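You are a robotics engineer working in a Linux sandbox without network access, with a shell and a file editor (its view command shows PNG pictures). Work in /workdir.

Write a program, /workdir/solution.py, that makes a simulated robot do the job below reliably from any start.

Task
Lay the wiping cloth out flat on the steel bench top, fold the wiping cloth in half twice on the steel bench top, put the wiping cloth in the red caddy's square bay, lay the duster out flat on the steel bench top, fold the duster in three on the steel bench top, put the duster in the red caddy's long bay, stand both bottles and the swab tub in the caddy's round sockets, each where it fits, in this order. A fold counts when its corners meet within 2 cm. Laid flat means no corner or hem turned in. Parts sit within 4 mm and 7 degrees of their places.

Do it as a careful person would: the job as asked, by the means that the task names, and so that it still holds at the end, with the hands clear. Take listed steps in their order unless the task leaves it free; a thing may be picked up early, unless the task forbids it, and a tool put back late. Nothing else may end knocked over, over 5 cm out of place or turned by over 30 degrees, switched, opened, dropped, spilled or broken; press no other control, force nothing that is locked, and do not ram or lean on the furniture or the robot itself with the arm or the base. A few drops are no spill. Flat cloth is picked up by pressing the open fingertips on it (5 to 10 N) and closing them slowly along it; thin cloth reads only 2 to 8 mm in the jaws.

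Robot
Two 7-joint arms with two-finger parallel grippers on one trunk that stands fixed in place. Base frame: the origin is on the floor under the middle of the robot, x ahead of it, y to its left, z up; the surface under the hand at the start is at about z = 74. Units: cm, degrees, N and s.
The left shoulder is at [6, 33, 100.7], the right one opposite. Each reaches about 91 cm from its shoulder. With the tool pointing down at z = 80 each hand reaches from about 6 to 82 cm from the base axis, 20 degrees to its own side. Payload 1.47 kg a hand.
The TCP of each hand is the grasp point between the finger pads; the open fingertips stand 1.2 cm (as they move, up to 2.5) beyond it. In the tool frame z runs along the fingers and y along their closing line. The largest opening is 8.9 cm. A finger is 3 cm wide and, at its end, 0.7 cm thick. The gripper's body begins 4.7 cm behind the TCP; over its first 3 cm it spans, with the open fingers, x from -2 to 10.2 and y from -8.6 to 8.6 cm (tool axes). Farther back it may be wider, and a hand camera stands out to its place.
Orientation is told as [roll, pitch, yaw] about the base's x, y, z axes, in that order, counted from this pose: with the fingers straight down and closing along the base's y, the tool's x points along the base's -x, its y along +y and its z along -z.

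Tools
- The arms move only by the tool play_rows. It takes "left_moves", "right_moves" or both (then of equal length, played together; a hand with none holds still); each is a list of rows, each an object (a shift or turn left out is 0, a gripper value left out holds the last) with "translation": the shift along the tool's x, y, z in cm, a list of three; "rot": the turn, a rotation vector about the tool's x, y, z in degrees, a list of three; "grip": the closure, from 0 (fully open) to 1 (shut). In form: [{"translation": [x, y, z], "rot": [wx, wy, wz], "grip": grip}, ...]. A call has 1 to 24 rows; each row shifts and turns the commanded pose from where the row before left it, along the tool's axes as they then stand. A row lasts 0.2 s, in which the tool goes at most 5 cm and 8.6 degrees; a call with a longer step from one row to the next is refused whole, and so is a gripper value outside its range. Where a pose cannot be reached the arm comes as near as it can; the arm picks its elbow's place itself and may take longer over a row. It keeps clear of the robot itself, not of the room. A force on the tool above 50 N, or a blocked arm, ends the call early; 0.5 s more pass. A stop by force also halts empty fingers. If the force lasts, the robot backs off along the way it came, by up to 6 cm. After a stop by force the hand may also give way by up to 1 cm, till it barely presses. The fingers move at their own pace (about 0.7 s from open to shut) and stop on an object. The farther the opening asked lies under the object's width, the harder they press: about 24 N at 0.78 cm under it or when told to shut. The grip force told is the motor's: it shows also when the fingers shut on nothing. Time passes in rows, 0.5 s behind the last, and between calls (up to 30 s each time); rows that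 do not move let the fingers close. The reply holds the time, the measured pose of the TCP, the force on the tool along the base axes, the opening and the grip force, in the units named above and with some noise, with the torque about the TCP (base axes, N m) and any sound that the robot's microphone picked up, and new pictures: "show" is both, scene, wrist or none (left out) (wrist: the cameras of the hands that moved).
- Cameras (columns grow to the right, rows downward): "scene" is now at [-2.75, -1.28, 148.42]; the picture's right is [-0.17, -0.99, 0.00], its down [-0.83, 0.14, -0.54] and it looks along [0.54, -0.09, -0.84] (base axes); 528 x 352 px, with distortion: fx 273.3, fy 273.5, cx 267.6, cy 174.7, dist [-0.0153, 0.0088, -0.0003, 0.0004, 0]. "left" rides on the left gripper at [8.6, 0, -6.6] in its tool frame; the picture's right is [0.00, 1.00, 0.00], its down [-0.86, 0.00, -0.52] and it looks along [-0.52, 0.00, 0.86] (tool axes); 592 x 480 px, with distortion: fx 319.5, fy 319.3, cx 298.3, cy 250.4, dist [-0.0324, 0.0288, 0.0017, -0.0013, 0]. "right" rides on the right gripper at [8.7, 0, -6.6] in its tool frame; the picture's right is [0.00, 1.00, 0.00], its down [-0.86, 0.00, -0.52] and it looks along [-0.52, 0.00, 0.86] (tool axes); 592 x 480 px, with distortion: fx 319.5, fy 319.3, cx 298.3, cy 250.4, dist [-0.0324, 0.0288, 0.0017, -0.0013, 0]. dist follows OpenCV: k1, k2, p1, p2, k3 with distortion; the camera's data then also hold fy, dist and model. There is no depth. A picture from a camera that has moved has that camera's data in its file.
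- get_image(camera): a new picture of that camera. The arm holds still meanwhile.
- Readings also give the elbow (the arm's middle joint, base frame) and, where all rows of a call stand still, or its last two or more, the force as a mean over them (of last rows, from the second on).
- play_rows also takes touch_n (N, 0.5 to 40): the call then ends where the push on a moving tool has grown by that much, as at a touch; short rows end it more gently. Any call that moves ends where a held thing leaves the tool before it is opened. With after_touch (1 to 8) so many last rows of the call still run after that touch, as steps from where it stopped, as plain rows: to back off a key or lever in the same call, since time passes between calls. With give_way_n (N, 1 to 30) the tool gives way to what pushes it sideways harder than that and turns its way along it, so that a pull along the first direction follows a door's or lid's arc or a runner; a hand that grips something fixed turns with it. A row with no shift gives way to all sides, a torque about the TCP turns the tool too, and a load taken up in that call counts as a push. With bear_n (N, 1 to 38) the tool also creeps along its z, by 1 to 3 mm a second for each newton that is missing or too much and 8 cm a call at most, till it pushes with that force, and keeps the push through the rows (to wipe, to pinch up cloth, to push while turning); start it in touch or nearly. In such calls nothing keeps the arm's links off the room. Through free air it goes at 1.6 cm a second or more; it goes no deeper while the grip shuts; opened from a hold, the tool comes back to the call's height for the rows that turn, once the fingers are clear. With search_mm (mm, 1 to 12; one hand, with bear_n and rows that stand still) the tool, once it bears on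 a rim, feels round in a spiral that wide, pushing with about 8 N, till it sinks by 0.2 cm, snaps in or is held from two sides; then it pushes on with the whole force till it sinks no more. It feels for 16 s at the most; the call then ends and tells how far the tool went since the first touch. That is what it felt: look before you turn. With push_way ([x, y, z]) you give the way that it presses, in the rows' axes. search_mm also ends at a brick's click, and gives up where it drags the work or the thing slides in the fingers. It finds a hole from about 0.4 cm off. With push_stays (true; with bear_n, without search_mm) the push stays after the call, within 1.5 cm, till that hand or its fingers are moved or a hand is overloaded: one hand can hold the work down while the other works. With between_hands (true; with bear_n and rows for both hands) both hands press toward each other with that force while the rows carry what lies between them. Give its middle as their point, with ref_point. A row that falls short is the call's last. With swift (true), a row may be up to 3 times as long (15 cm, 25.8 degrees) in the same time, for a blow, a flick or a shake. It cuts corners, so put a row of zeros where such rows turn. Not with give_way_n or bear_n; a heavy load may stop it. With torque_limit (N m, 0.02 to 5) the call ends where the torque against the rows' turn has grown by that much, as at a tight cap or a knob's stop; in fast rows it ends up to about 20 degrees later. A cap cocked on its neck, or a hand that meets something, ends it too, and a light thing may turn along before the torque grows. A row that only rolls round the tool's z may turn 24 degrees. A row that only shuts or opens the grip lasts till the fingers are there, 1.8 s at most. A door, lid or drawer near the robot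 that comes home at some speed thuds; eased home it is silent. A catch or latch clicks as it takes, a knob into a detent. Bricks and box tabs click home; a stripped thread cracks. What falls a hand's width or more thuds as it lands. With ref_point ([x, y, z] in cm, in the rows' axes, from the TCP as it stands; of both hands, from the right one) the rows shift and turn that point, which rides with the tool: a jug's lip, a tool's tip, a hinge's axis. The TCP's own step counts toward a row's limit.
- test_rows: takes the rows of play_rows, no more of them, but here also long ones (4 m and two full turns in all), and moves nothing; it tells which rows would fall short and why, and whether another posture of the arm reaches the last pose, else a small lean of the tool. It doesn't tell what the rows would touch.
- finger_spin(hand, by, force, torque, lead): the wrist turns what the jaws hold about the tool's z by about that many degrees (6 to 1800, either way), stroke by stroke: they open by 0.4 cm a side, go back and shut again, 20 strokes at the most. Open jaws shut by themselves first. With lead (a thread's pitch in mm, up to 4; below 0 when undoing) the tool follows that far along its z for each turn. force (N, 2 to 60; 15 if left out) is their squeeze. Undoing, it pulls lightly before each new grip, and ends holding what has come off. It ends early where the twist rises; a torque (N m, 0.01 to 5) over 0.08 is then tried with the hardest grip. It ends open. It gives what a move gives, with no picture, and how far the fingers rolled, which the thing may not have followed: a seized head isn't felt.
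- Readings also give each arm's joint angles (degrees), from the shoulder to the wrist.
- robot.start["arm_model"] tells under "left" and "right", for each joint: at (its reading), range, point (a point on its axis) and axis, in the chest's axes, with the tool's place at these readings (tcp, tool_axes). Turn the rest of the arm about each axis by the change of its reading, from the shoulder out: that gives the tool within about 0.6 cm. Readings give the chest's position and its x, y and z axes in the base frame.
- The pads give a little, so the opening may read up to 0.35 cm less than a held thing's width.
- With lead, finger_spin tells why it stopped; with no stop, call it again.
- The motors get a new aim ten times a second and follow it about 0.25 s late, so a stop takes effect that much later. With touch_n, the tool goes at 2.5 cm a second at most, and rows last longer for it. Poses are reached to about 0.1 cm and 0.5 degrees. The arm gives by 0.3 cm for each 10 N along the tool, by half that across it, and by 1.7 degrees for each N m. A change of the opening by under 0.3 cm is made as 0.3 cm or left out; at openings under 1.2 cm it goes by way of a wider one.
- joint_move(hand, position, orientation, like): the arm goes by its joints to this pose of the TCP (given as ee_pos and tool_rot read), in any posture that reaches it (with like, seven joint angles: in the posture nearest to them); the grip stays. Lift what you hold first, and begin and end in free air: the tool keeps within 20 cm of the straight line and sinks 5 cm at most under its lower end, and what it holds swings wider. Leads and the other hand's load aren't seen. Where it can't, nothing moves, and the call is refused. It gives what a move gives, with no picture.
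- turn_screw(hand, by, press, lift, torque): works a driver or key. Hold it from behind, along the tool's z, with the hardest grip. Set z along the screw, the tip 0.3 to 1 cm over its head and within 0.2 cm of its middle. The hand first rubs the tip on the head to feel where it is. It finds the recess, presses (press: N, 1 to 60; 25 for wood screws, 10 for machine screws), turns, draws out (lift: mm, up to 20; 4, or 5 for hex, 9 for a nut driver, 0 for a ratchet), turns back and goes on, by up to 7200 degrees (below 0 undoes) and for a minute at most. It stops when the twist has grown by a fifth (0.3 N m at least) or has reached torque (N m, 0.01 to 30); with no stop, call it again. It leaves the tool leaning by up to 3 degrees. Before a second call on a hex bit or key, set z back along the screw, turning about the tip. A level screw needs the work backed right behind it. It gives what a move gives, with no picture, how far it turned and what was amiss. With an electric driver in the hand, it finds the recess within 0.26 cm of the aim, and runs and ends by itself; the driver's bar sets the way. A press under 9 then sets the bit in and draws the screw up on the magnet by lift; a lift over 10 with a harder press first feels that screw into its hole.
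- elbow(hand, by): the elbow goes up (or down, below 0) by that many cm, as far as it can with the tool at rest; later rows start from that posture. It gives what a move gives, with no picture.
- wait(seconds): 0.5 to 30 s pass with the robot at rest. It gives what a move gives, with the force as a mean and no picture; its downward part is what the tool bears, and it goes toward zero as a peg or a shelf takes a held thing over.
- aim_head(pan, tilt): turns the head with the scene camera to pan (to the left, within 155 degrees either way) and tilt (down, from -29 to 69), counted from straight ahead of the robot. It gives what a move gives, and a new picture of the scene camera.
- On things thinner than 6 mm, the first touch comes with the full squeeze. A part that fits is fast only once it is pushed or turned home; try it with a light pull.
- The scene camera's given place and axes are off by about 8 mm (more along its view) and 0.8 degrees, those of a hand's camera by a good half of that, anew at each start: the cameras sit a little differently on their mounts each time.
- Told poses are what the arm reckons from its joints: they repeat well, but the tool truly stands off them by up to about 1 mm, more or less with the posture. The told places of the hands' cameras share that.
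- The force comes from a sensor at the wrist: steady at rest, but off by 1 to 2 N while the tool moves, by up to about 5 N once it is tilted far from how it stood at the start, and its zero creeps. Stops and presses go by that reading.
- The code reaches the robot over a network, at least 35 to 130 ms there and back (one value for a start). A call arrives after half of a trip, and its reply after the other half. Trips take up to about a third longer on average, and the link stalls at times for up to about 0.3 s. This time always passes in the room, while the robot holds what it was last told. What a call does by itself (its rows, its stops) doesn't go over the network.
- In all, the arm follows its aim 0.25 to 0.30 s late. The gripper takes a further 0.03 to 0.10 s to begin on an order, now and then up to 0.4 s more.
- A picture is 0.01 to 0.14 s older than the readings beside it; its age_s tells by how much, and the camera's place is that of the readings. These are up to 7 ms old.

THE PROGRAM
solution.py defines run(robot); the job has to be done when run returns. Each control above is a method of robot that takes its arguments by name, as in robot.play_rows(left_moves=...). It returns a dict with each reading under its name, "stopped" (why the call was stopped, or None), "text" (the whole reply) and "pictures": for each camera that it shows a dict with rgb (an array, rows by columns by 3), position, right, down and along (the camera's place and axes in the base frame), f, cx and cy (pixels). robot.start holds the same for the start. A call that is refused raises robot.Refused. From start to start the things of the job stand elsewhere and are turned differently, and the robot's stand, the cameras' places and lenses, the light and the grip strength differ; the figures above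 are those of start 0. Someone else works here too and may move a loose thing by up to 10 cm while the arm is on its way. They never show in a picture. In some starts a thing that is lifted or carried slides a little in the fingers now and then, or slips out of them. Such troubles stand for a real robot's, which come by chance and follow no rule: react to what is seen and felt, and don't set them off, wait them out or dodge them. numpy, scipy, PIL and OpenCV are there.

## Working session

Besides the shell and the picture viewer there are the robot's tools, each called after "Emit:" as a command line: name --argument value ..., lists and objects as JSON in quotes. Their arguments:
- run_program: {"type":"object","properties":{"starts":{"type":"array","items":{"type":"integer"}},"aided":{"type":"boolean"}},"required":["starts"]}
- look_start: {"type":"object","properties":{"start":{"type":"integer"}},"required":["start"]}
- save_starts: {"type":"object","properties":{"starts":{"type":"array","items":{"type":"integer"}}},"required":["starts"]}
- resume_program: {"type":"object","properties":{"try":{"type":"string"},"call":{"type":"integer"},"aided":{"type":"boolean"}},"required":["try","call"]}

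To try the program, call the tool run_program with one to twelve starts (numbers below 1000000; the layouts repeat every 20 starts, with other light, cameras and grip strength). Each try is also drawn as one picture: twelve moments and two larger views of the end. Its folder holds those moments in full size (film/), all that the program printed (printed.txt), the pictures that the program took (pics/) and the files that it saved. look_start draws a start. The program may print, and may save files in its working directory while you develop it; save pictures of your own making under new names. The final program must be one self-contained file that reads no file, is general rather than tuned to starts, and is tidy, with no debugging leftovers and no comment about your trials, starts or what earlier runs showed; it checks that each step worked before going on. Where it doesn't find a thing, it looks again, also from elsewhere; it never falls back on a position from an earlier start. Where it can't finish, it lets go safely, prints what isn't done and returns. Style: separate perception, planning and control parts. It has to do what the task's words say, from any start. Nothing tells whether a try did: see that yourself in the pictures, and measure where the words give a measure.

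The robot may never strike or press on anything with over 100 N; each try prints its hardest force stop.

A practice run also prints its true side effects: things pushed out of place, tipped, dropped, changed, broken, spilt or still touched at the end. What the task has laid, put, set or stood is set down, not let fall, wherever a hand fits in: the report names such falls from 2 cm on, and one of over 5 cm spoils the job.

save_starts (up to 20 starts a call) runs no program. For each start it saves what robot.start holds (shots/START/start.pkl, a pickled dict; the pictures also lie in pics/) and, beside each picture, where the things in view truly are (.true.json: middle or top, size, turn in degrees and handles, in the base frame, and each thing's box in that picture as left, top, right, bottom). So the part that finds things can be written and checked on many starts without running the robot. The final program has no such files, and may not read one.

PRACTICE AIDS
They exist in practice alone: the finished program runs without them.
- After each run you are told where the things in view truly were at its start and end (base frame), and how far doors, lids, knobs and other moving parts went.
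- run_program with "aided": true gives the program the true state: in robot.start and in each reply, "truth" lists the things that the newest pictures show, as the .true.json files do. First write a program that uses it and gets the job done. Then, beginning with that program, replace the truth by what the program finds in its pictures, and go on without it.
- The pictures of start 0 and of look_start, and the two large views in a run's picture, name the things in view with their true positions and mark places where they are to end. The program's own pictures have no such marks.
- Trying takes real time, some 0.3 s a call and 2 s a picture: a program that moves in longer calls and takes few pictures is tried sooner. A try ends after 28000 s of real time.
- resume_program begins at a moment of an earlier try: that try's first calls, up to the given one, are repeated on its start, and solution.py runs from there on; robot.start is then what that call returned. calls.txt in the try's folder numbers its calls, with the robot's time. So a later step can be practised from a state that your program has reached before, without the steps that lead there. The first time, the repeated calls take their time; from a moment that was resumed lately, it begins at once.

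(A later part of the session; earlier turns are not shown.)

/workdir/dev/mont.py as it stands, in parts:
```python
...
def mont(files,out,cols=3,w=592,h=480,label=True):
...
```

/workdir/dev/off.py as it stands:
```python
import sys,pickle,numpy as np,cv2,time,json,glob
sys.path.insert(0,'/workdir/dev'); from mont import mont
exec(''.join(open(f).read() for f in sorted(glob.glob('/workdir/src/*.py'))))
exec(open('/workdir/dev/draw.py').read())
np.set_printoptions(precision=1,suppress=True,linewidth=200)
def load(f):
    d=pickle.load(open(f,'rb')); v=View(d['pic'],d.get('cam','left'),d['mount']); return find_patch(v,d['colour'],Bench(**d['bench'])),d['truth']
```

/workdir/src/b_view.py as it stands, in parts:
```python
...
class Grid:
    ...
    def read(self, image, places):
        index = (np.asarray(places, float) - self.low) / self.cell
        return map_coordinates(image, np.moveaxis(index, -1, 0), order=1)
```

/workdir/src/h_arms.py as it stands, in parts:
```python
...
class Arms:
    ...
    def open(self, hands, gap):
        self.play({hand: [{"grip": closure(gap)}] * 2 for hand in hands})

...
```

```bash
cd /workdir && cat dev/hooks.py dev/draw.py dev/n2.py dev/sheet.py dev/corners.py
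```

```text
# ---- dev hooks
import time as _time, pickle as _pickle, os as _os, traceback as _tb
np.set_printoptions(precision=1, suppress=True, linewidth=200)
_LOG = open("log.txt", "w"); _T0 = _time.time(); _N = [0]; _A = [None]; _os.makedirs("dbg", exist_ok=True)
def log(*a):
    s = _A[0].readings if _A[0] else {}
    print(f"[{_N[0]}] t={s.get('time', 0):.0f} r={_time.time() - _T0:.0f}", *a, file=_LOG, flush=True)
def truth(name):
    for t in _A[0].readings.get("truth") or []:
        if t["name"] == name: return t
REAL_LIMIT = [1300]; VERBOSE = [0]
_call = Arms.call
def _logged(self, tool, **k):
    if _time.time() - _T0 > REAL_LIMIT[0]: log("WATCHDOG"); raise OutOfTime("watchdog")
    if tool == "joint_move": _before = self.readings["time"]
    _A[0] = self; rep = _call(self, tool, **k); _N[0] += 1
    for cam, pic in rep.get("pictures", {}).items(): self.last_picture = pic
    extra = [l for l in rep["text"].split("\n") if not l.startswith(("left_", "right_", "time", "chest", "head")) and "joints allow" not in l]
    extra = [l for l in extra if not l.startswith(("hardest press", "stops so far"))]
    if tool == "joint_move" and (VERBOSE[0] or np.abs(np.array(k["like"]) - rep[k["hand"] + "_joint angles"]).max() > 30): log("joint_move", k["hand"], np.array(k["like"]), np.array(rep[k["hand"] + "_joint angles"]), f"{rep['time'] - _before:.1f}s out {self.elbow_out(k['hand']):.1f}")
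    if "touch_n" in k and "as much as was asked;" in str(rep.get("stopped")): return rep
    if extra and tool not in ("get_image", "wait") and "bear_n" not in k: log("   !", " | ".join(extra)[:260])
    elif rep.get("stopped"): log("   ! stopped", rep["stopped"])
    return rep
Arms.call = _logged
def state(tag, hands=HANDS):
    a = _A[0]
    log(tag, *[f"| {h[0]} tip {a.pose(h).tip} yaw {a.pose(h).yaw:.0f} F {a.force(h)} w {a.opening(h)}" for h in hands])
_follow = Arms.follow
def _follow2(self, wp, *a, **k):
    r = _follow(self, wp, *a, **k)
    if r and "touch_n" not in k: state("   follow: " + str(r)[:60] + " goal " + str({h: (p.tip, round(p.yaw)) for h, p in wp[-1].items()}), list(wp[0]))
    return r
Arms.follow = _follow2
_pinch = Arms.pinch
def _pinch2(self, grips, *a, **k):
    r = _pinch(self, grips, *a, **k); log("pinched", a[:1], [self.opening(h) for h in grips]); return r
Arms.pinch = _pinch2
def corner_errors(t, q):
    if q is None: return None
    C = np.array(t["own_corners"]); return np.array([np.hypot(*(q.corners - c[:2]).T).min() for c in C]), C[:, 2] - 74
_see = ClothWork.see
_LAST = {}
def _see2(self, *a, **k):
    p = _see(self, *a, **k); t = truth(self.cloth.name) or {}; q = fit_quad(p)
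    log("SEE", self.cloth.colour, f"area {p.area / self.cloth.side ** 2:.2f}", "open", t.get("lies_open"), "top", t.get("top_z"),
        f"sides {q.sides} dents {q.dents} wav {q.waviness:.1f} skew {q.skew:.1f}" if q else "", f"short {corner_errors(t, q)[0]}" if q and t and t.get("lies_open", 0) > .88 else "")
    _pickle.dump(dict(pic=self.arms.last_picture, mount=self.arms.mounts.get("left"), truth=t, colour=self.cloth.colour, bench=vars(self.place.bench)), open(f"dbg/{_N[0]:04d}.pkl", "wb"))
    _LAST.update(p=p, t=t, n=_N[0]); show()
    return p
ClothWork.see = _see2
def show(marks=()):
    p, t = _LAST["p"], _LAST["t"]
    cv2.imwrite(f"dbg/{_LAST['n']:04d}.png", draw_patch(p, t.get("own_corners"), marks=marks, text=f"{_os.getcwd().split('start')[-1]}:{_LAST['n']} {t.get('lies_open')}"))
_approach = ClothWork.approach
def _approach2(self, grips, patch):
    show([g.xy for g in grips.values()]); r = _approach(self, grips, patch)
    if not r: log("MOVED")
    return r
ClothWork.approach = _approach2
def guarded(f, *a, **k):
    try: return f(*a, **k)
    except Trouble as e: log("TROUBLE", e)
    except OutOfTime: raise
    except Exception: log(_tb.format_exc())

_taut = Arms.tauten
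def _t2(self, *a):
    r = _taut(self, *a); log(f"taut {r:.1f}", self.opening("left"), self.opening("right")); return r
Arms.tauten = _t2
def _note(self, tag):
    self.arms.look("scene"); t = truth(self.cloth.name) or {}
    judge(tag, self.cloth.name)
ClothWork.note = _note
def start_number():
    import re; return int(re.search(r"start(\d+)", _os.getcwd()).group(1))
def resumed(robot, run):
    import glob
    arms = Arms(robot); _A[0] = arms; place = Workplace(arms)
    d = _pickle.load(open(sorted(glob.glob(f"/workdir/runs/{run}_start{start_number()}/dbg/*.pkl"))[0], "rb"))
    arms.mounts["left"] = d["mount"]; place.bench = b = Bench(**d["bench"])
    arms.lane = (b.right + 5, b.left - 3)
    mid = np.array([(b.near + b.far) / 2, (b.left + b.right) / 2])
    place.caddy = Caddy(np.round(mid / 5) * 5 + [1 - 15.5, -34.5], 0.0, np.array([15.8, 16.2]))
    place.centre = work_centre(b, place.caddy)
    return arms, place
def run(robot):
    global _T0; _T0 = _time.time()
    try: guarded(main, robot)
    except OutOfTime: pass

def snap(tag, hands=HANDS):
    for h in hands:
        _A[0].look(h); cv2.imwrite(f"dbg/s{_N[0]:04d}_{tag}_{h}.jpg", np.asarray(_A[0].last_picture["rgb"])[200:, 130:470, ::-1])

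def judge(tag, name):
    t = truth(name)
    if not t: return log("JUDGE", tag, "not in view")
    C = np.array(t["own_corners"]); D = np.linalg.norm(C[:, None] - C[None], axis=2)
    if name == "duster":
        k = 0 if D[0, 1] > D[0, 3] else 1; C = np.roll(C, -k, 0); u = unit((C[1] - C[0] + C[2] - C[3])[:2]); v = across(u)
        log("JUDGE", tag, f"len {D[k, (k + 1) % 4]:.1f} {D[(k + 2) % 4, (k + 3) % 4]:.1f} across", np.abs([(C[3] - C[0])[:2] @ v, (C[2] - C[1])[:2] @ v]), "along", np.array([(C[3] - C[0])[:2] @ u, (C[2] - C[1])[:2] @ u]), "z", C[:, 2] - 74, t["lies_open"], t["top_z"], t["centre"])
    else: log("JUDGE", tag, "pairs", np.array([D[0, 1], D[2, 3], D[0, 3], D[1, 2], D[0, 2], D[1, 3]]), "z", C[:, 2] - 74, t["lies_open"], t["top_z"], t["centre"])
def _wrap(name):
    f = getattr(ClothWork, name)
    def g(self, *a, **k):
        log(">", name); return f(self, *a, **k)
    setattr(ClothWork, name, g)
for _n in ("smooth", "shake_loose", "put_down", "slide_to"): _wrap(_n)

np.set_printoptions(precision=2)
_fc = find_container
def find_container(view, container, bench, near=None):
    r = _fc(view, container, bench, near); t = truth(container.name)
    if _A[0] and hasattr(_A[0], "last_picture") and np.allclose(_A[0].last_picture["position"], view.told_place):
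        log("  find", container.name[:3], None if r is None else r - t["centre"][:2] if t else r, [np.round(d[2:], 2) for d in DEBUG], "true", t and (t["centre"], t["tilt"]))
        _pickle.dump(dict(pic=_A[0].last_picture, cam=view.camera, mount=_A[0].mounts.get(view.camera), truth=t, name=container.name, bench=vars(bench), near=near), open(f"dbg/c{_N[0]:04d}.pk", "wb"))
    return r
_sd = ContainerWork.set_down
def _sd2(self, container, end):
    n = _N[0]; r = _sd(self, container, end); a = self.arms
    log("set_down", container.name[:3], r, "calls", _N[0] - n, "off", a.pose("right").tip - end.tip, "w", a.opening("right"), "F", a.force("right"), f"lean {apart(end.lean, 0):.0f} yaw {end.yaw:.0f}"); return r
ContainerWork.set_down = _sd2
np.set_printoptions(precision=1)

_fs = find_socket
def find_socket(view, container, near, within):
    r = _fs(view, container, near, within); t = truth("caddy")
    log("  socket", container.name[:3], r is not None and r - near, "vs true", t and r is not None and (r - t["centre"][:2], t["yaw"]), DEBUG); return r
_f3 = Arms.follow
def _follow3(self, wp, *a, **k):
    r = _f3(self, wp, *a, **k)
    if k.get("touch_n") == 3.0: log("    touch", "over goal", round(self.pose("right").tip[2] - wp[-1]["right"].tip[2] - 1.2, 2), "F", self.force("right"), "T", np.array(self.readings["right_torque"]))
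    return r
Arms.follow = _follow3
def look_bay(w, bay):
    arms = w.arms; arms.travel({"right": view_pose("right", bay, 180, 40)})
    v = arms.look("right"); _LAST.update(p=find_patch(v, w.cloth.colour, w.place.bench, .8), t=truth(w.cloth.name), n=_N[0]); show()
    _pickle.dump(dict(pic=arms.last_picture, cam="right", mount=arms.mounts.get("right"), truth=_LAST["t"], colour=w.cloth.colour, bench=vars(w.place.bench)), open(f"dbg/{_N[0]:04d}.pkl", "wb"))
    judge("stowed", w.cloth.name); log("bay", bay)
_spread = ClothWork.spread
def _spread2(self, plan):
    log("> spread", [n.inset for n in plan.nips.values()], "flip" * plan.flip); return _spread(self, plan)
ClothWork.spread = _spread2
def draw_patch(p, truth=None, half=25, marks=(), text=""):
    g = Grid(p.middle - half, p.middle + half, half / 200)
    im = np.clip(p.view.from_above([p.view.rgb], g, TABLE + .2)[0][::-1, ::-1, ::-1] * 1.35, 0, 255).astype(np.uint8).copy()
    px = lambda q: tuple(int(v) for v in (len(im) - 1 - (np.array(q[:2]) - g.low) / g.cell)[::-1])
    for t in find_tips(p):
        cv2.line(im, px(t.place), px(t.place - 1.5 * t.inward), (0, 0, 255), 1)
        cv2.putText(im, f"{t.quality*100:.0f}", px(t.place - 2.5 * t.inward + [-.5, 1]), 0, .55, (0, 0, 200), 2)
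    for i, c in enumerate(truth or []):
        cv2.circle(im, px(c), 4, (0, 255, 0) if c[2] < 74.7 else (255, 0, 255), 1)
    for m in marks: cv2.drawMarker(im, px(m), (255, 255, 255), cv2.MARKER_CROSS, 12, 2)
    cv2.putText(im, text, (3, 16), 0, .55, (0, 0, 0), 2)
    return im
REAL_LIMIT[0] = 1400
STARTS = [0, 1, 2, 3, 5, 6, 8, 9, 12, 15, 17, 18]
def main(robot):
    np.set_printoptions(precision=2)
    n = STARTS.index(start_number() % 20)
    arms = Arms(robot); _A[0] = arms; place = Workplace(arms); place.survey()
    work = ContainerWork(arms, place)
    for c in CONTAINERS: place.locate(c)
    for c in CONTAINERS: guarded(work.seat, c)
    log("SEATED", [c.name[:3] for c in work.seated]); np.set_printoptions(precision=1)
    d = ClothWork(arms, place, DUSTER); w = ClothWork(arms, place, WIPING_CLOTH)
    w.slide_to(w.see(42), np.array([place.bench.near + 16, place.bench.left - 13]))
    d.soft, d.flip = [(Nip(3.9, 3.9, 7, 1.2), False), (Nip(3.3, 3.4, 7, 0.8), False), (None, True)][n % 3]; log("VARIANT", d.soft, d.flip)
    ironed = 0
    for attempt in range(9):
        patch = d.see(); quad = fit_quad(patch); off = unevenness(patch, quad, d.cloth)
        if off < 0.7 or ironed >= 3: break
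        plan = off < 4.5 and quad.sides.min() > d.cloth.side - 3.2 and plan_smoothing(quad, d.cloth)
        if plan: d.smooth(patch, *plan); ironed += 1
        else: guarded(d.open_further, patch, quad)
    log("DONE")
import sys,glob,cv2,numpy as np,re
# sheet.py run [first] [count] [size] [starts]
r=sys.argv[1]; first=int(sys.argv[2]) if len(sys.argv)>2 else 0; n=int(sys.argv[3]) if len(sys.argv)>3 else 8; w=int(sys.argv[4]) if len(sys.argv)>4 else 220
ds=sorted(glob.glob(f'/workdir/runs/{r}_start*'),key=lambda d:int(d.split('start')[-1]))
if len(sys.argv)>5: ds=[d for d in ds if d.split('start')[-1] in sys.argv[5].split(',')]
rows=[]
for d in ds:
    fs=sorted(glob.glob(d+'/dbg/*.png'))[first:][:n]
    ims=[cv2.resize(cv2.imread(f),(w,w),interpolation=cv2.INTER_AREA) for f in fs]
    rows.append(np.hstack(ims+[np.zeros((w,w,3),np.uint8)]*(n-len(ims))))
if n<=4 and len(rows)>4:
    k=8//n if n>1 else 6
    while len(rows)%k: rows.append(rows[0]*0)
    rows=[np.hstack(rows[i:i+k]) for i in range(0,len(rows),k)]
cv2.imwrite('/workdir/pics/m.png',np.vstack(rows))
exec(open('dev/off.py').read())
def corner_crops(f,label='',size=200):
    d=pickle.load(open(f,'rb')); v=View(d['pic'],d.get('cam','left'),d['mount']); C=np.array(d['truth']['own_corners']); out=[]
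    m=C[:,:2].mean(0)
    for i,c in enumerate(C):
        c0=c[:2]+2*unit(m-c[:2]); g=Grid(c0-6,c0+6,12/size)
        im=v.from_above([v.rgb],g,74.2)[0][::-1,::-1,::-1]; gray=im[...,0] if d['colour']=='blue' else im[...,2]
        med=np.median(gray); im=np.clip((im-med)*2.2+150+(im.mean(2,keepdims=True)-im)*0.5,0,255).astype(np.uint8).copy()[:size,:size]
        px=tuple(int(x) for x in (size-1-(c[:2]-g.low)/g.cell)[::-1]); cv2.circle(im,px,3,(0,0,255),1)
        cv2.putText(im,f"{label} c{i} z{c[2]-74:.1f}",(2,14),0,.45,(0,0,255),1); out.append(im)
    return out
if __name__=='__main__':
    ims=[]
    for a in sys.argv[2:]:
        s,n=a.split(':'); ims+=corner_crops(f'runs/{sys.argv[1]}_start{s}/dbg/{int(n):04d}.pkl',a)
    mont(ims,'pics/m.png',8,200,200)
```

```bash
cd /workdir && python3 dev/sheet.py 029 1 8 240 22,26,32,38 && for s in 22 26 32 38; do echo == $s; grep -E "SEE yellow|spread|smooth|pinched|taut" runs/029_start$s/log.txt | cut -c1-200; done
```

```text
== 22
[89] t=153 r=227 SEE yellow area 0.22 open 0.23 top 79.1  
[99] t=173 r=306 SEE yellow area 0.42 open 0.44 top 77.6  
[103] t=183 r=322 > spread [1.4, 1.4] flip
[106] t=188 r=342 pinched (7.0,) [0.0, 0.23]
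[115] t=208 r=379 SEE yellow area 0.45 open 0.46 top 77.5  
[119] t=217 r=390 > spread [2.0, 2.0] flip
[122] t=223 r=413 pinched (9.0,) [0.23, 0.27]
[126] t=232 r=449 taut 26.8 0.23 0.27
[136] t=257 r=514 SEE yellow area 0.73 open 0.74 top 76.8  
[139] t=265 r=524 > spread [1.4, 1.4] flip
[142] t=271 r=540 pinched (7.0,) [0.27, 0.2]
[146] t=278 r=567 taut 22.2 0.27 0.2
[157] t=304 r=636 SEE yellow area 0.96 open 0.97 top 75.6 sides [26.4 26.4 27.2 26.1] dents [0.7 0.3 1.  1.9] wav 0.3 skew 2.4 short [0.7 2.1 1.2 0.7]
[157] t=304 r=636 > smooth
[171] t=333 r=673 SEE yellow area 0.96 open 0.98 top 75.2 sides [27.  25.9 26.2 26.9] dents [1.  0.3 0.3 0.8] wav 0.3 skew 1.8 short [0.6 1.2 0.9 0.3]
[171] t=333 r=673 > smooth
[185] t=366 r=720 SEE yellow area 0.96 open 0.98 top 75.2 sides [27.  25.6 26.2 27. ] dents [0.3 0.4 0.3 0.8] wav 0.2 skew 1.7 short [0.6 0.4 1.  0.4]
[185] t=366 r=720 > smooth
[193] t=381 r=747 SEE yellow area 0.97 open 0.98 top 75.2 sides [26.6 26.  26.8 26.8] dents [0.1 0.  0.8 0.2] wav 0.2 skew 1.7 short [0.1 0.4 1.  0.6]
== 26
[180] t=318 r=495 SEE yellow area 0.20 open 0.21 top 80.1  
[184] t=326 r=505 > spread [1.4, 1.4] 
[188] t=333 r=530 pinched (7.0,) [0.16, 0.35]
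[193] t=349 r=585 taut 29.9 0.16 0.35
[203] t=371 r=634 SEE yellow area 0.52 open 0.54 top 75.9  
[207] t=383 r=645 > spread [1.4, 1.4] flip
[211] t=390 r=670 pinched (7.0,) [0.29, 0.32]
[215] t=397 r=693 taut 21.8 0.29 0.32
[226] t=425 r=747 SEE yellow area 0.80 open 0.82 top 76.3 sides [26.7 22.9 25.4 21.6] dents [0.4 0.5 0.  0. ] wav 0.2 skew 0.7 
[229] t=433 r=755 > spread [1.4, 1.4] flip
[232] t=438 r=770 pinched (7.0,) [0.29, 0.19]
[236] t=445 r=799 taut 23.6 0.29 0.19
[247] t=473 r=861 SEE yellow area 0.91 open 0.92 top 75.8 sides [27.2 22.8 26.4 26.6] dents [0.8 0.  0.3 0.7] wav 0.4 skew 3.0 short [1.  2.3 0.2 1.1]
[250] t=480 r=869 > spread [1.4, 1.4] flip
[254] t=488 r=896 pinched (7.0,) [0.19, 0.35]
[258] t=494 r=920 taut 22.3 0.19 0.35
[269] t=520 r=983 SEE yellow area 0.84 open 0.85 top 75.5 sides [26.8 23.5 26.5 22. ] dents [0.4 0.5 0.1 0. ] wav 0.3 skew 0.1 
[272] t=528 r=992 > spread [1.4, 1.4] flip
[276] t=535 r=1011 pinched (7.0,) [0.29, 0.19]
[280] t=542 r=1035 taut 23.1 0.29 0.19
[291] t=569 r=1108 SEE yellow area 0.87 open 0.88 top 75.7 sides [26.9 23.2 26.7 23.7] dents [0.2 0.1 0.3 0.7] wav 0.2 skew 0.1 
[294] t=576 r=1119 > spread [1.4, 1.4] flip
[298] t=583 r=1149 pinched (7.0,) [0.29, 0.26]
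[302] t=590 r=1177 taut 23.9 0.29 0.26
[313] t=616 r=1245 SEE yellow area 0.86 open 0.88 top 75.4 sides [26.9 22.3 26.8 24. ] dents [0.3 0.5 0.  0.1] wav 0.2 skew 1.5 
[316] t=624 r=1259 > spread [1.4, 1.4] flip
[319] t=630 r=1280 pinched (7.0,) [0.29, 0.26]
[323] t=636 r=1310 taut 22.9 0.29 0.26
[334] t=663 r=1380 SEE yellow area 0.88 open 0.89 top 75.6 sides [27.1 23.8 26.5 23.9] dents [0.2 0.3 0.5 0.8] wav 0.2 skew 0.1 short [2.7 3.2 0.7 1.2]
[334] t=663 r=1380 > smooth
[342] t=677 r=1400 SEE yellow area 0.87 open 0.89 top 75.6 sides [26.8 24.1 26.3 23.5] dents [0.2 0.  0.3 0.7] wav 0.1 skew 0.2 short [2.7 3.1 0.1 1.1]
== 32
[98] t=173 r=292 SEE yellow area 0.19 open 0.2 top 79.9  
[102] t=182 r=308 > spread [1.4, 1.4] 
[105] t=188 r=338 pinched (7.0,) [0.0, 0.2]
[114] t=205 r=374 SEE yellow area 0.19 open 0.21 top 79.2  
[124] t=226 r=419 SEE yellow area 0.34 open 0.36 top 78.5  
[128] t=233 r=429 > spread [2.0, 2.0] 
[132] t=240 r=460 pinched (9.0,) [0.29, 0.75]
[136] t=250 r=500 taut 25.6 0.33 0.44
[145] t=270 r=579 SEE yellow area 0.53 open 0.55 top 78.0  
[149] t=277 r=586 > spread [1.4, 1.4] flip
[152] t=283 r=601 pinched (7.0,) [0.2, 0.23]
[156] t=292 r=632 taut 21.9 0.2 0.23
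[167] t=317 r=689 SEE yellow area 0.93 open 0.97 top 75.9 sides [26.3 25.9 25.9 26.2] dents [0.9 1.  0.3 0.5] wav 0.3 skew 1.9 short [1.  2.5 0.2 0.2]
[167] t=317 r=689 > smooth
[178] t=342 r=727 SEE yellow area 0.94 open 0.98 top 75.9 sides [26.7 25.9 25.9 26.1] dents [0.4 0.  0.2 0.4] wav 0.3 skew 1.7 short [0.3 1.  0.4 0.1]
[178] t=342 r=727 > smooth
[191] t=370 r=762 SEE yellow area 0.95 open 0.99 top 75.8 sides [26.5 26.  26.5 25.9] dents [0.3 0.  0.3 0.3] wav 0.2 skew 1.8 short [0.3 1.1 0.3 0.3]
[191] t=370 r=762 > smooth
[204] t=396 r=801 SEE yellow area 0.95 open 0.99 top 75.8 sides [26.2 26.1 26.1 26.5] dents [0.2 0.  0.2 0.1] wav 0.2 skew 1.4 short [0.4 0.9 0.2 0.4]
== 38
[96] t=178 r=292 SEE yellow area 0.31 open 0.32 top 79.2  
[100] t=187 r=301 > spread [1.4, 1.4] 
[103] t=194 r=328 pinched (7.0,) [0.28, 0.12]
[107] t=209 r=392 taut 31.1 0.28 0.0
[118] t=228 r=440 SEE yellow area 0.44 open 0.44 top 77.0  
[122] t=238 r=452 > spread [1.4, 1.4] flip
[126] t=246 r=478 pinched (7.0,) [0.2, 0.76]
[130] t=255 r=505 taut 26.1 0.2 0.76
[140] t=279 r=563 SEE yellow area 0.72 open 0.74 top 76.7  
[143] t=287 r=572 > spread [1.4, 1.4] flip
[147] t=294 r=595 pinched (7.0,) [0.24, 0.16]
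[151] t=301 r=614 taut 22.9 0.24 0.16
[162] t=330 r=673 SEE yellow area 0.95 open 0.97 top 75.2 sides [26.  26.4 26.7 26.3] dents [0.2 2.1 0.9 1.1] wav 0.2 skew 0.7 short [1.2 1.1 1.4 4.3]
[162] t=330 r=673 > smooth
[170] t=344 r=699 SEE yellow area 0.95 open 0.97 top 75.2 sides [26.1 25.3 26.9 26.8] dents [1.1 0.2 1.8 0.5] wav 0.3 skew 0.9 short [1.4 1.2 0.5 4. ]
[170] t=344 r=699 > smooth
[181] t=368 r=732 SEE yellow area 0.96 open 0.98 top 75.0 sides [26.4 26.6 26.7 26.2] dents [0.  1.9 0.3 1. ] wav 0.2 skew 0.7 short [0.6 1.  0.7 4. ]
[181] t=368 r=732 > smooth
[189] t=382 r=755 SEE yellow area 0.96 open 0.98 top 75.0 sides [26.4 25.9 26.9 26.6] dents [1.1 0.  1.9 0.3] wav 0.2 skew 0.5 short [0.9 1.  0.5 4. ]
```

View /workdir/pics/m.png

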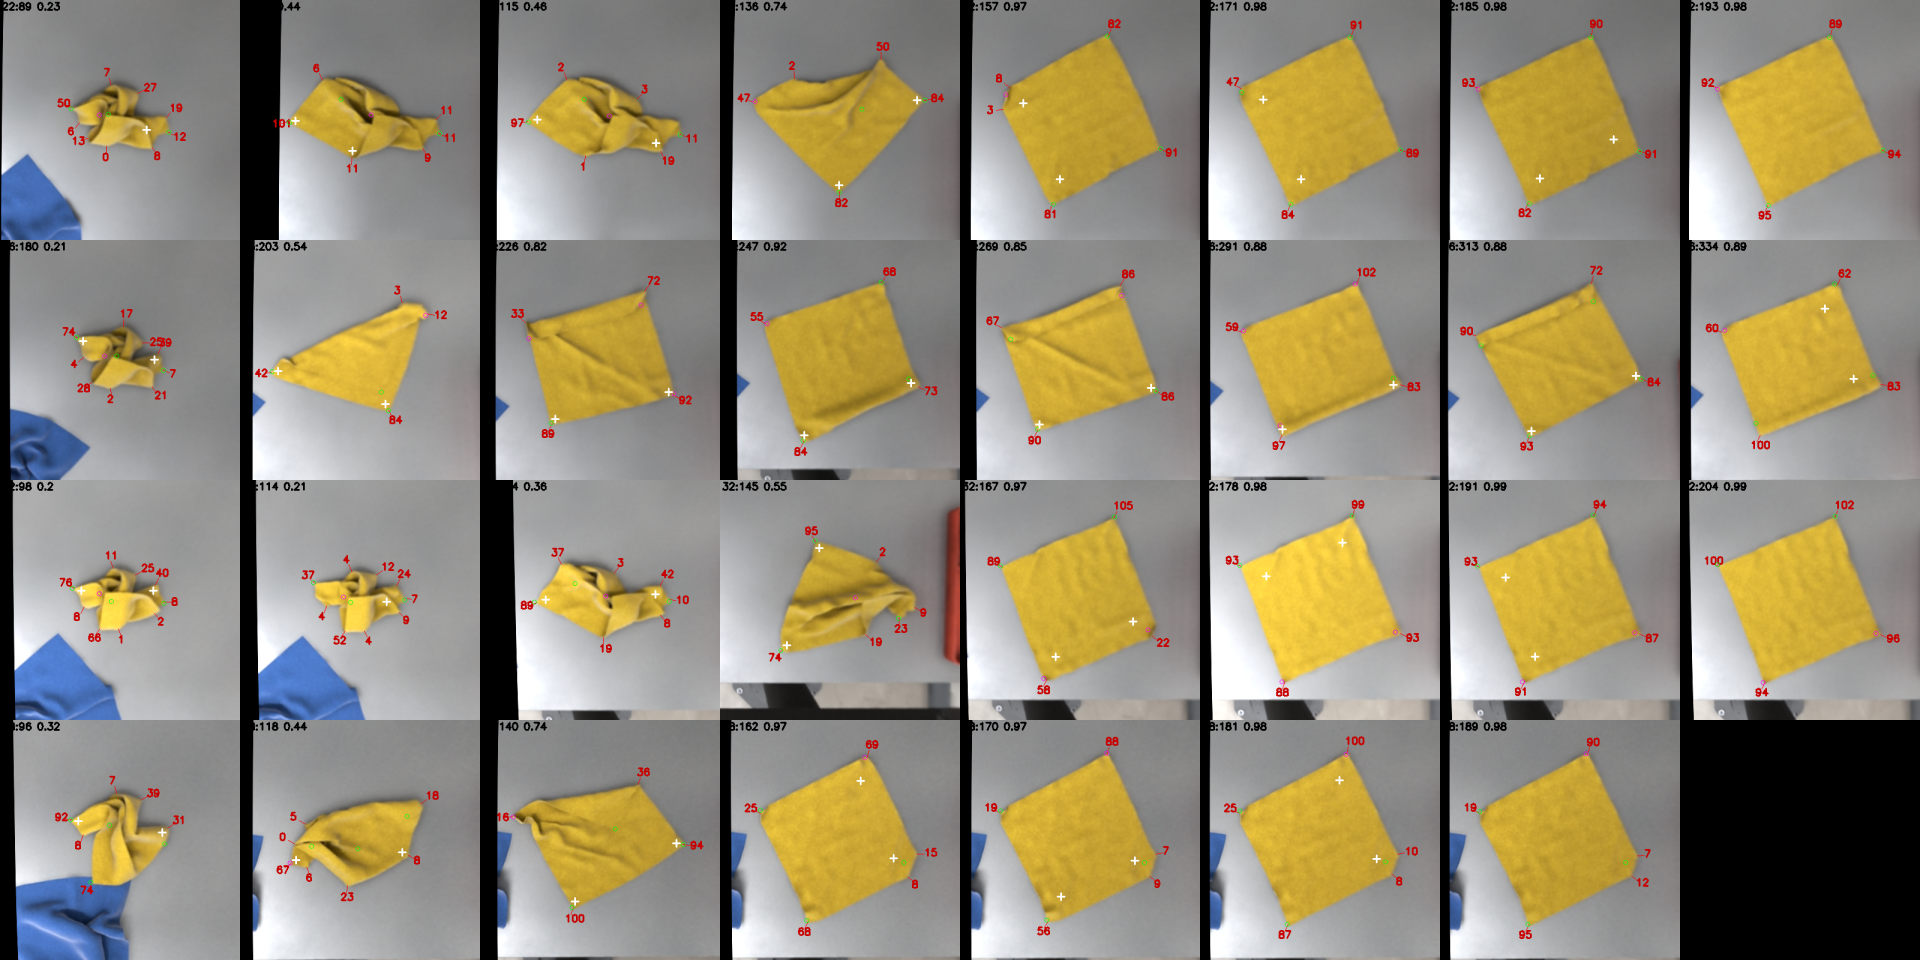

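```bash
cd /workdir && cat dev/off.py && ls runs/029_start26/dbg/*.pk | head -40 | xargs -n1 basename | tr '\n' ' ' && sed -n 1,60p runs/029_start26/log.txt | grep -vE "joint_move" | cut -c1-220 | sed -n 1,45p
```

```text
import sys,pickle,numpy as np,cv2,time,json,glob
sys.path.insert(0,'/workdir/dev'); from mont import mont
exec(''.join(open(f).read() for f in sorted(glob.glob('/workdir/src/*.py'))))
exec(open('/workdir/dev/draw.py').read())
np.set_printoptions(precision=1,suppress=True,linewidth=200)
def load(f):
    d=pickle.load(open(f,'rb')); v=View(d['pic'],d.get('cam','left'),d['mount']); return find_patch(v,d['colour'],Bench(**d['bench'])),d['truth']
c0023.pk c0027.pk c0041.pk c0046.pk c0056.pk c0058.pk c0060.pk c0062.pk c0070.pk c0073.pk c0075.pk c0077.pk c0079.pk c0081.pk c0084.pk c0086.pk c0088.pk c0090.pk c0092.pk c0095.pk c0097.pk c0099.pk c0101.pk c0103.pk c0106.pk c0108.pk c0110.pk c0112.pk c0114.pk c0117.pk c0119.pk c0121.pk c0123.pk c0125.pk c0130.pk c0150.pk c0154.pk c0165.pk [23] t=36 r=39   find deg [-5.11  6.42] [array([0.36, 9.  ]), array([0.81, 1.  ]), array([0.58, 9.  ]), array([0.77, 1.  ])] true ([72.3, -29.5, 79.8], 0)
[23] t=36 r=40   find pri [-0.06  0.19] [array([0.65, 9.  ]), array([0.69, 1.  ])] true ([72.5, -40.7, 79.0], 0)
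[23] t=36 r=40   find swa [0.14 0.05] [array([ 0.96, 14.73]), array([0.82, 1.  ])] true ([69.2, -13.2, 77.8], 0)
[25] t=40 r=44   socket deg [0.04 0.  ] vs true (array([ 9.47, 12.76]), -90.0) [np.float32(0.5503304)]
[27] t=42 r=47   find deg [-0.34  0.01] [array([0.46, 9.  ]), array([0.79, 1.  ])] true ([72.3, -29.5, 79.8], 0)
[34] t=57 r=63     touch over goal 2.03 F [-0.2 -0.1 -1.1] T [ 0.02 -0.03  0.  ]
[37] t=77 r=90     touch over goal -0.1 F [0.1 1.  0.2] T [ 0.1  -0.04  0.  ]
[37] t=77 r=90 set_down deg True calls 5 off [ 0.58  0.04 -0.1 ] w 4.13 F [0.1 1.  0.2] lean 0 yaw 270
[41] t=81 r=95   find deg [-0.11 -0.14] [array([0.55, 9.  ]), array([0.81, 1.  ])] true ([55.6, -26.4, 80.2], 0)
[44] t=85 r=101   socket pri [0.28 0.52] vs true (array([ 9.51, -0.22]), -91.0) [np.float32(0.4688549)]
[46] t=88 r=106   find pri [-0.15  0.07] [array([0.64, 9.  ]), array([0.73, 1.  ])] true ([72.5, -40.7, 79.0], 0)
[51] t=98 r=118    ! stopped in row 6 (right hand): the held thing left the tool; the commanded pose is now the measured one
[51] t=98 r=118    follow: stopped in row 6 (right hand): the held thing left the tool; goal {'right': (array([ 55.21, -39.02,  82.05]), 90)} | r tip [ 65.46 -39.94  81.97] yaw 140 F [ 0.  -0.3 -0.4] w 1.76
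[56] t=105 r=128   find pri None [array([0.47, 9.  ]), array([0.56, 0.  ])] true ([74.9, -40.4, 75.5], 90)
[58] t=108 r=133   find pri None [array([0.09, 9.  ]), array([0.48, 0.  ])] true ([74.9, -40.4, 75.5], 90)
[60] t=110 r=140   find pri None [array([0.13, 9.  ]), array([0.5, 0. ])] true ([74.9, -40.4, 75.5], 90)
[62] t=113 r=144   find pri [1.99 1.57] [array([0.53, 9.  ]), array([0.61, 1.  ])] true ([74.9, -40.4, 75.5], 90)
[64] t=115 r=148   socket pri [0.32 0.52] vs true (array([ 9.55, -0.22]), -91.0) [np.float32(0.46735758)]
[68] t=119 r=156   socket pri [0.04 0.  ] vs true (array([ 9.51, -0.24]), -91.0) [np.float32(0.461531)]
[70] t=122 r=161   find pri None [array([0.01, 9.  ]), array([0.49, 0.  ]), array([0.08, 9.  ]), array([0.52, 0.  ])] true ([74.9, -40.4, 75.5], 90)
[73] t=126 r=168   find pri None [array([0.44, 9.  ]), array([0.56, 0.  ])] true ([74.9, -40.4, 75.5], 90)
[75] t=128 r=172   find pri None [array([0.2, 9. ]), array([0.48, 0.  ])] true ([74.9, -40.4, 75.5], 90)
[77] t=131 r=177   find pri None [array([0.22, 9.  ]), array([0.49, 0.  ])] true ([74.9, -40.4, 75.5], 90)
[79] t=133 r=182   find pri [1.99 1.75] [array([0.54, 9.  ]), array([0.6, 1. ])] true ([74.9, -40.4, 75.5], 90)
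[81] t=135 r=186   find pri None [array([0.01, 9.  ]), array([0.49, 0.  ]), array([0.08, 9.  ]), array([0.51, 0.  ])] true ([74.9, -40.4, 75.5], 90)
[84] t=138 r=192   find pri None [array([0.45, 9.  ]), array([0.56, 0.  ])] true ([74.9, -40.4, 75.5], 90)
[86] t=141 r=196   find pri None [array([0.21, 9.  ]), array([0.48, 0.  ])] true ([74.9, -40.4, 75.5], 90)
[88] t=143 r=202   find pri None [array([0.13, 9.  ]), array([0.5, 0. ])] true ([74.9, -40.4, 75.5], 90)
[90] t=146 r=207   find pri [1.99 1.7 ] [array([0.53, 9.  ]), array([0.6, 1. ])] true ([74.9, -40.4, 75.5], 90)
[92] t=148 r=211   find pri None [array([0.01, 9.  ]), array([0.49, 0.  ]), array([0.08, 9.  ]), array([0.51, 0.  ])] true ([74.9, -40.4, 75.5], 90)
[95] t=152 r=219   find pri None [array([0.45, 9.  ]), array([0.56, 0.  ])] true ([74.9, -40.4, 75.5], 90)
[97] t=154 r=224   find pri None [array([0.2, 9. ]), array([0.48, 0.  ])] true ([74.9, -40.4, 75.5], 90)
[99] t=157 r=230   find pri None [array([0.24, 9.  ]), array([0.51, 0.  ])] true ([74.9, -40.4, 75.5], 90)
[101] t=160 r=234   find pri [1.99 1.77] [array([0.55, 9.  ]), array([0.6, 1. ])] true ([74.9, -40.4, 75.5], 90)
[103] t=162 r=239   find pri None [array([0.01, 9.  ]), array([0.49, 0.  ]), array([0.08, 9.  ]), array([0.51, 0.  ])] true ([74.9, -40.4, 75.5], 90)
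[106] t=165 r=245   find pri None [array([0.43, 9.  ]), array([0.56, 0.  ])] true ([74.9, -40.4, 75.5], 90)
[108] t=167 r=250   find pri None [array([0.15, 9.  ]), array([0.48, 0.  ])] true ([74.9, -40.4, 75.5], 90)
[110] t=170 r=255   find pri None [array([0.16, 9.  ]), array([0.51, 0.  ])] true ([74.9, -40.4, 75.5], 90)
[112] t=173 r=262   find pri [2.   1.71] [array([0.53, 9.  ]), array([0.6, 1. ])] true ([74.9, -40.4, 75.5], 90)
[114] t=176 r=267   find pri None [array([0.01, 9.  ]), array([0.49, 0.  ]), array([0.08, 9.  ]), array([0.5, 0. ])] true ([74.9, -40.4, 75.5], 90)
[117] t=180 r=275   find pri None [array([0.47, 9.  ]), array([0.56, 0.  ])] true ([74.9, -40.4, 75.5], 90)
[119] t=182 r=279   find pri None [array([0.22, 9.  ]), array([0.47, 0.  ])] true ([74.9, -40.4, 75.5], 90)
[121] t=185 r=283   find pri None [array([0.15, 9.  ]), array([0.5, 0. ])] true ([74.9, -40.4, 75.5], 90)
[123] t=188 r=286   find pri [1.97 1.76] [array([0.55, 9.  ]), array([0.59, 1.  ])] true ([74.9, -40.4, 75.5], 90)
[125] t=190 r=288   find pri None [array([0.01, 9.  ]), array([0.49, 0.  ]), array([0.08, 9.  ]), array([0.5, 0. ])] true ([74.9, -40.4, 75.5], 90)
```

```bash
cd /workdir && cat dev/mont.py && python3 - <<'E'
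exec(open('dev/off.py').read())
ims=[]
for n in (23,56,58,60,62,70):
    d=pickle.load(open(f'runs/029_start26/dbg/c{n:04d}.pk','rb')); ims.append(np.asarray(d['pic']['rgb'])[...,::-1].copy()); print(n,d['name'],d['truth'])
mont(ims,'pics/m.png',3,592,480)
E
```

```text
import sys,cv2,numpy as np,glob,os
def mont(files,out,cols=3,w=592,h=480,label=True):
    ims=[]
    for f in files:
        im=cv2.imread(f) if isinstance(f,str) else f
        s=min(w/im.shape[1],h/im.shape[0]); im=cv2.resize(im,None,fx=s,fy=s,interpolation=cv2.INTER_AREA if s<1 else cv2.INTER_CUBIC)
        c=np.zeros((h,w,3),np.uint8); c[:im.shape[0],:im.shape[1]]=im
        if label and isinstance(f,str): cv2.putText(c,'/'.join(f.split('/')[-3::2]).replace('.png','') if '/pics/' in f or '/film/' in f else '/'.join(f.split('/')[-2:]),(4,14),0,0.45,(255,255,255),1)
        ims.append(c)
    while len(ims)%cols: ims.append(np.zeros((h,w,3),np.uint8))
    cv2.imwrite(out,np.vstack([np.hstack(ims[i:i+cols]) for i in range(0,len(ims),cols)]))
if __name__=='__main__':
    a=sys.argv[1:]; cols=int(a[0]); w=int(a[1]); mont(a[2:],'/workdir/pics/m.png',cols,w,int(w*480/592))
23 swab tub {'name': 'swab tub', 'centre': [69.2, -13.2, 77.8], 'size': [5.6, 5.6, 7.6], 'yaw': 158.0, 'tilt': 0, 'foot_top_z': [74.0, 81.6]}
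56 primer bottle {'name': 'primer bottle', 'centre': [74.9, -40.4, 75.5], 'size': [3.0, 3.0, 10.0], 'yaw': 92.0, 'tilt': 90, 'foot_top_z': [73.6, 77.4]}
58 primer bottle {'name': 'primer bottle', 'centre': [74.9, -40.4, 75.5], 'size': [3.0, 3.0, 10.0], 'yaw': 92.0, 'tilt': 90, 'foot_top_z': [73.6, 77.4]}
60 primer bottle {'name': 'primer bottle', 'centre': [74.9, -40.4, 75.5], 'size': [3.0, 3.0, 10.0], 'yaw': 92.0, 'tilt': 90, 'foot_top_z': [73.6, 77.4]}
62 primer bottle {'name': 'primer bottle', 'centre': [74.9, -40.4, 75.5], 'size': [3.0, 3.0, 10.0], 'yaw': 92.0, 'tilt': 90, 'foot_top_z': [73.6, 77.4]}
70 primer bottle {'name': 'primer bottle', 'centre': [74.9, -40.4, 75.5], 'size': [3.0, 3.0, 10.0], 'yaw': 92.0, 'tilt': 90, 'foot_top_z': [73.6, 77.4]}
```

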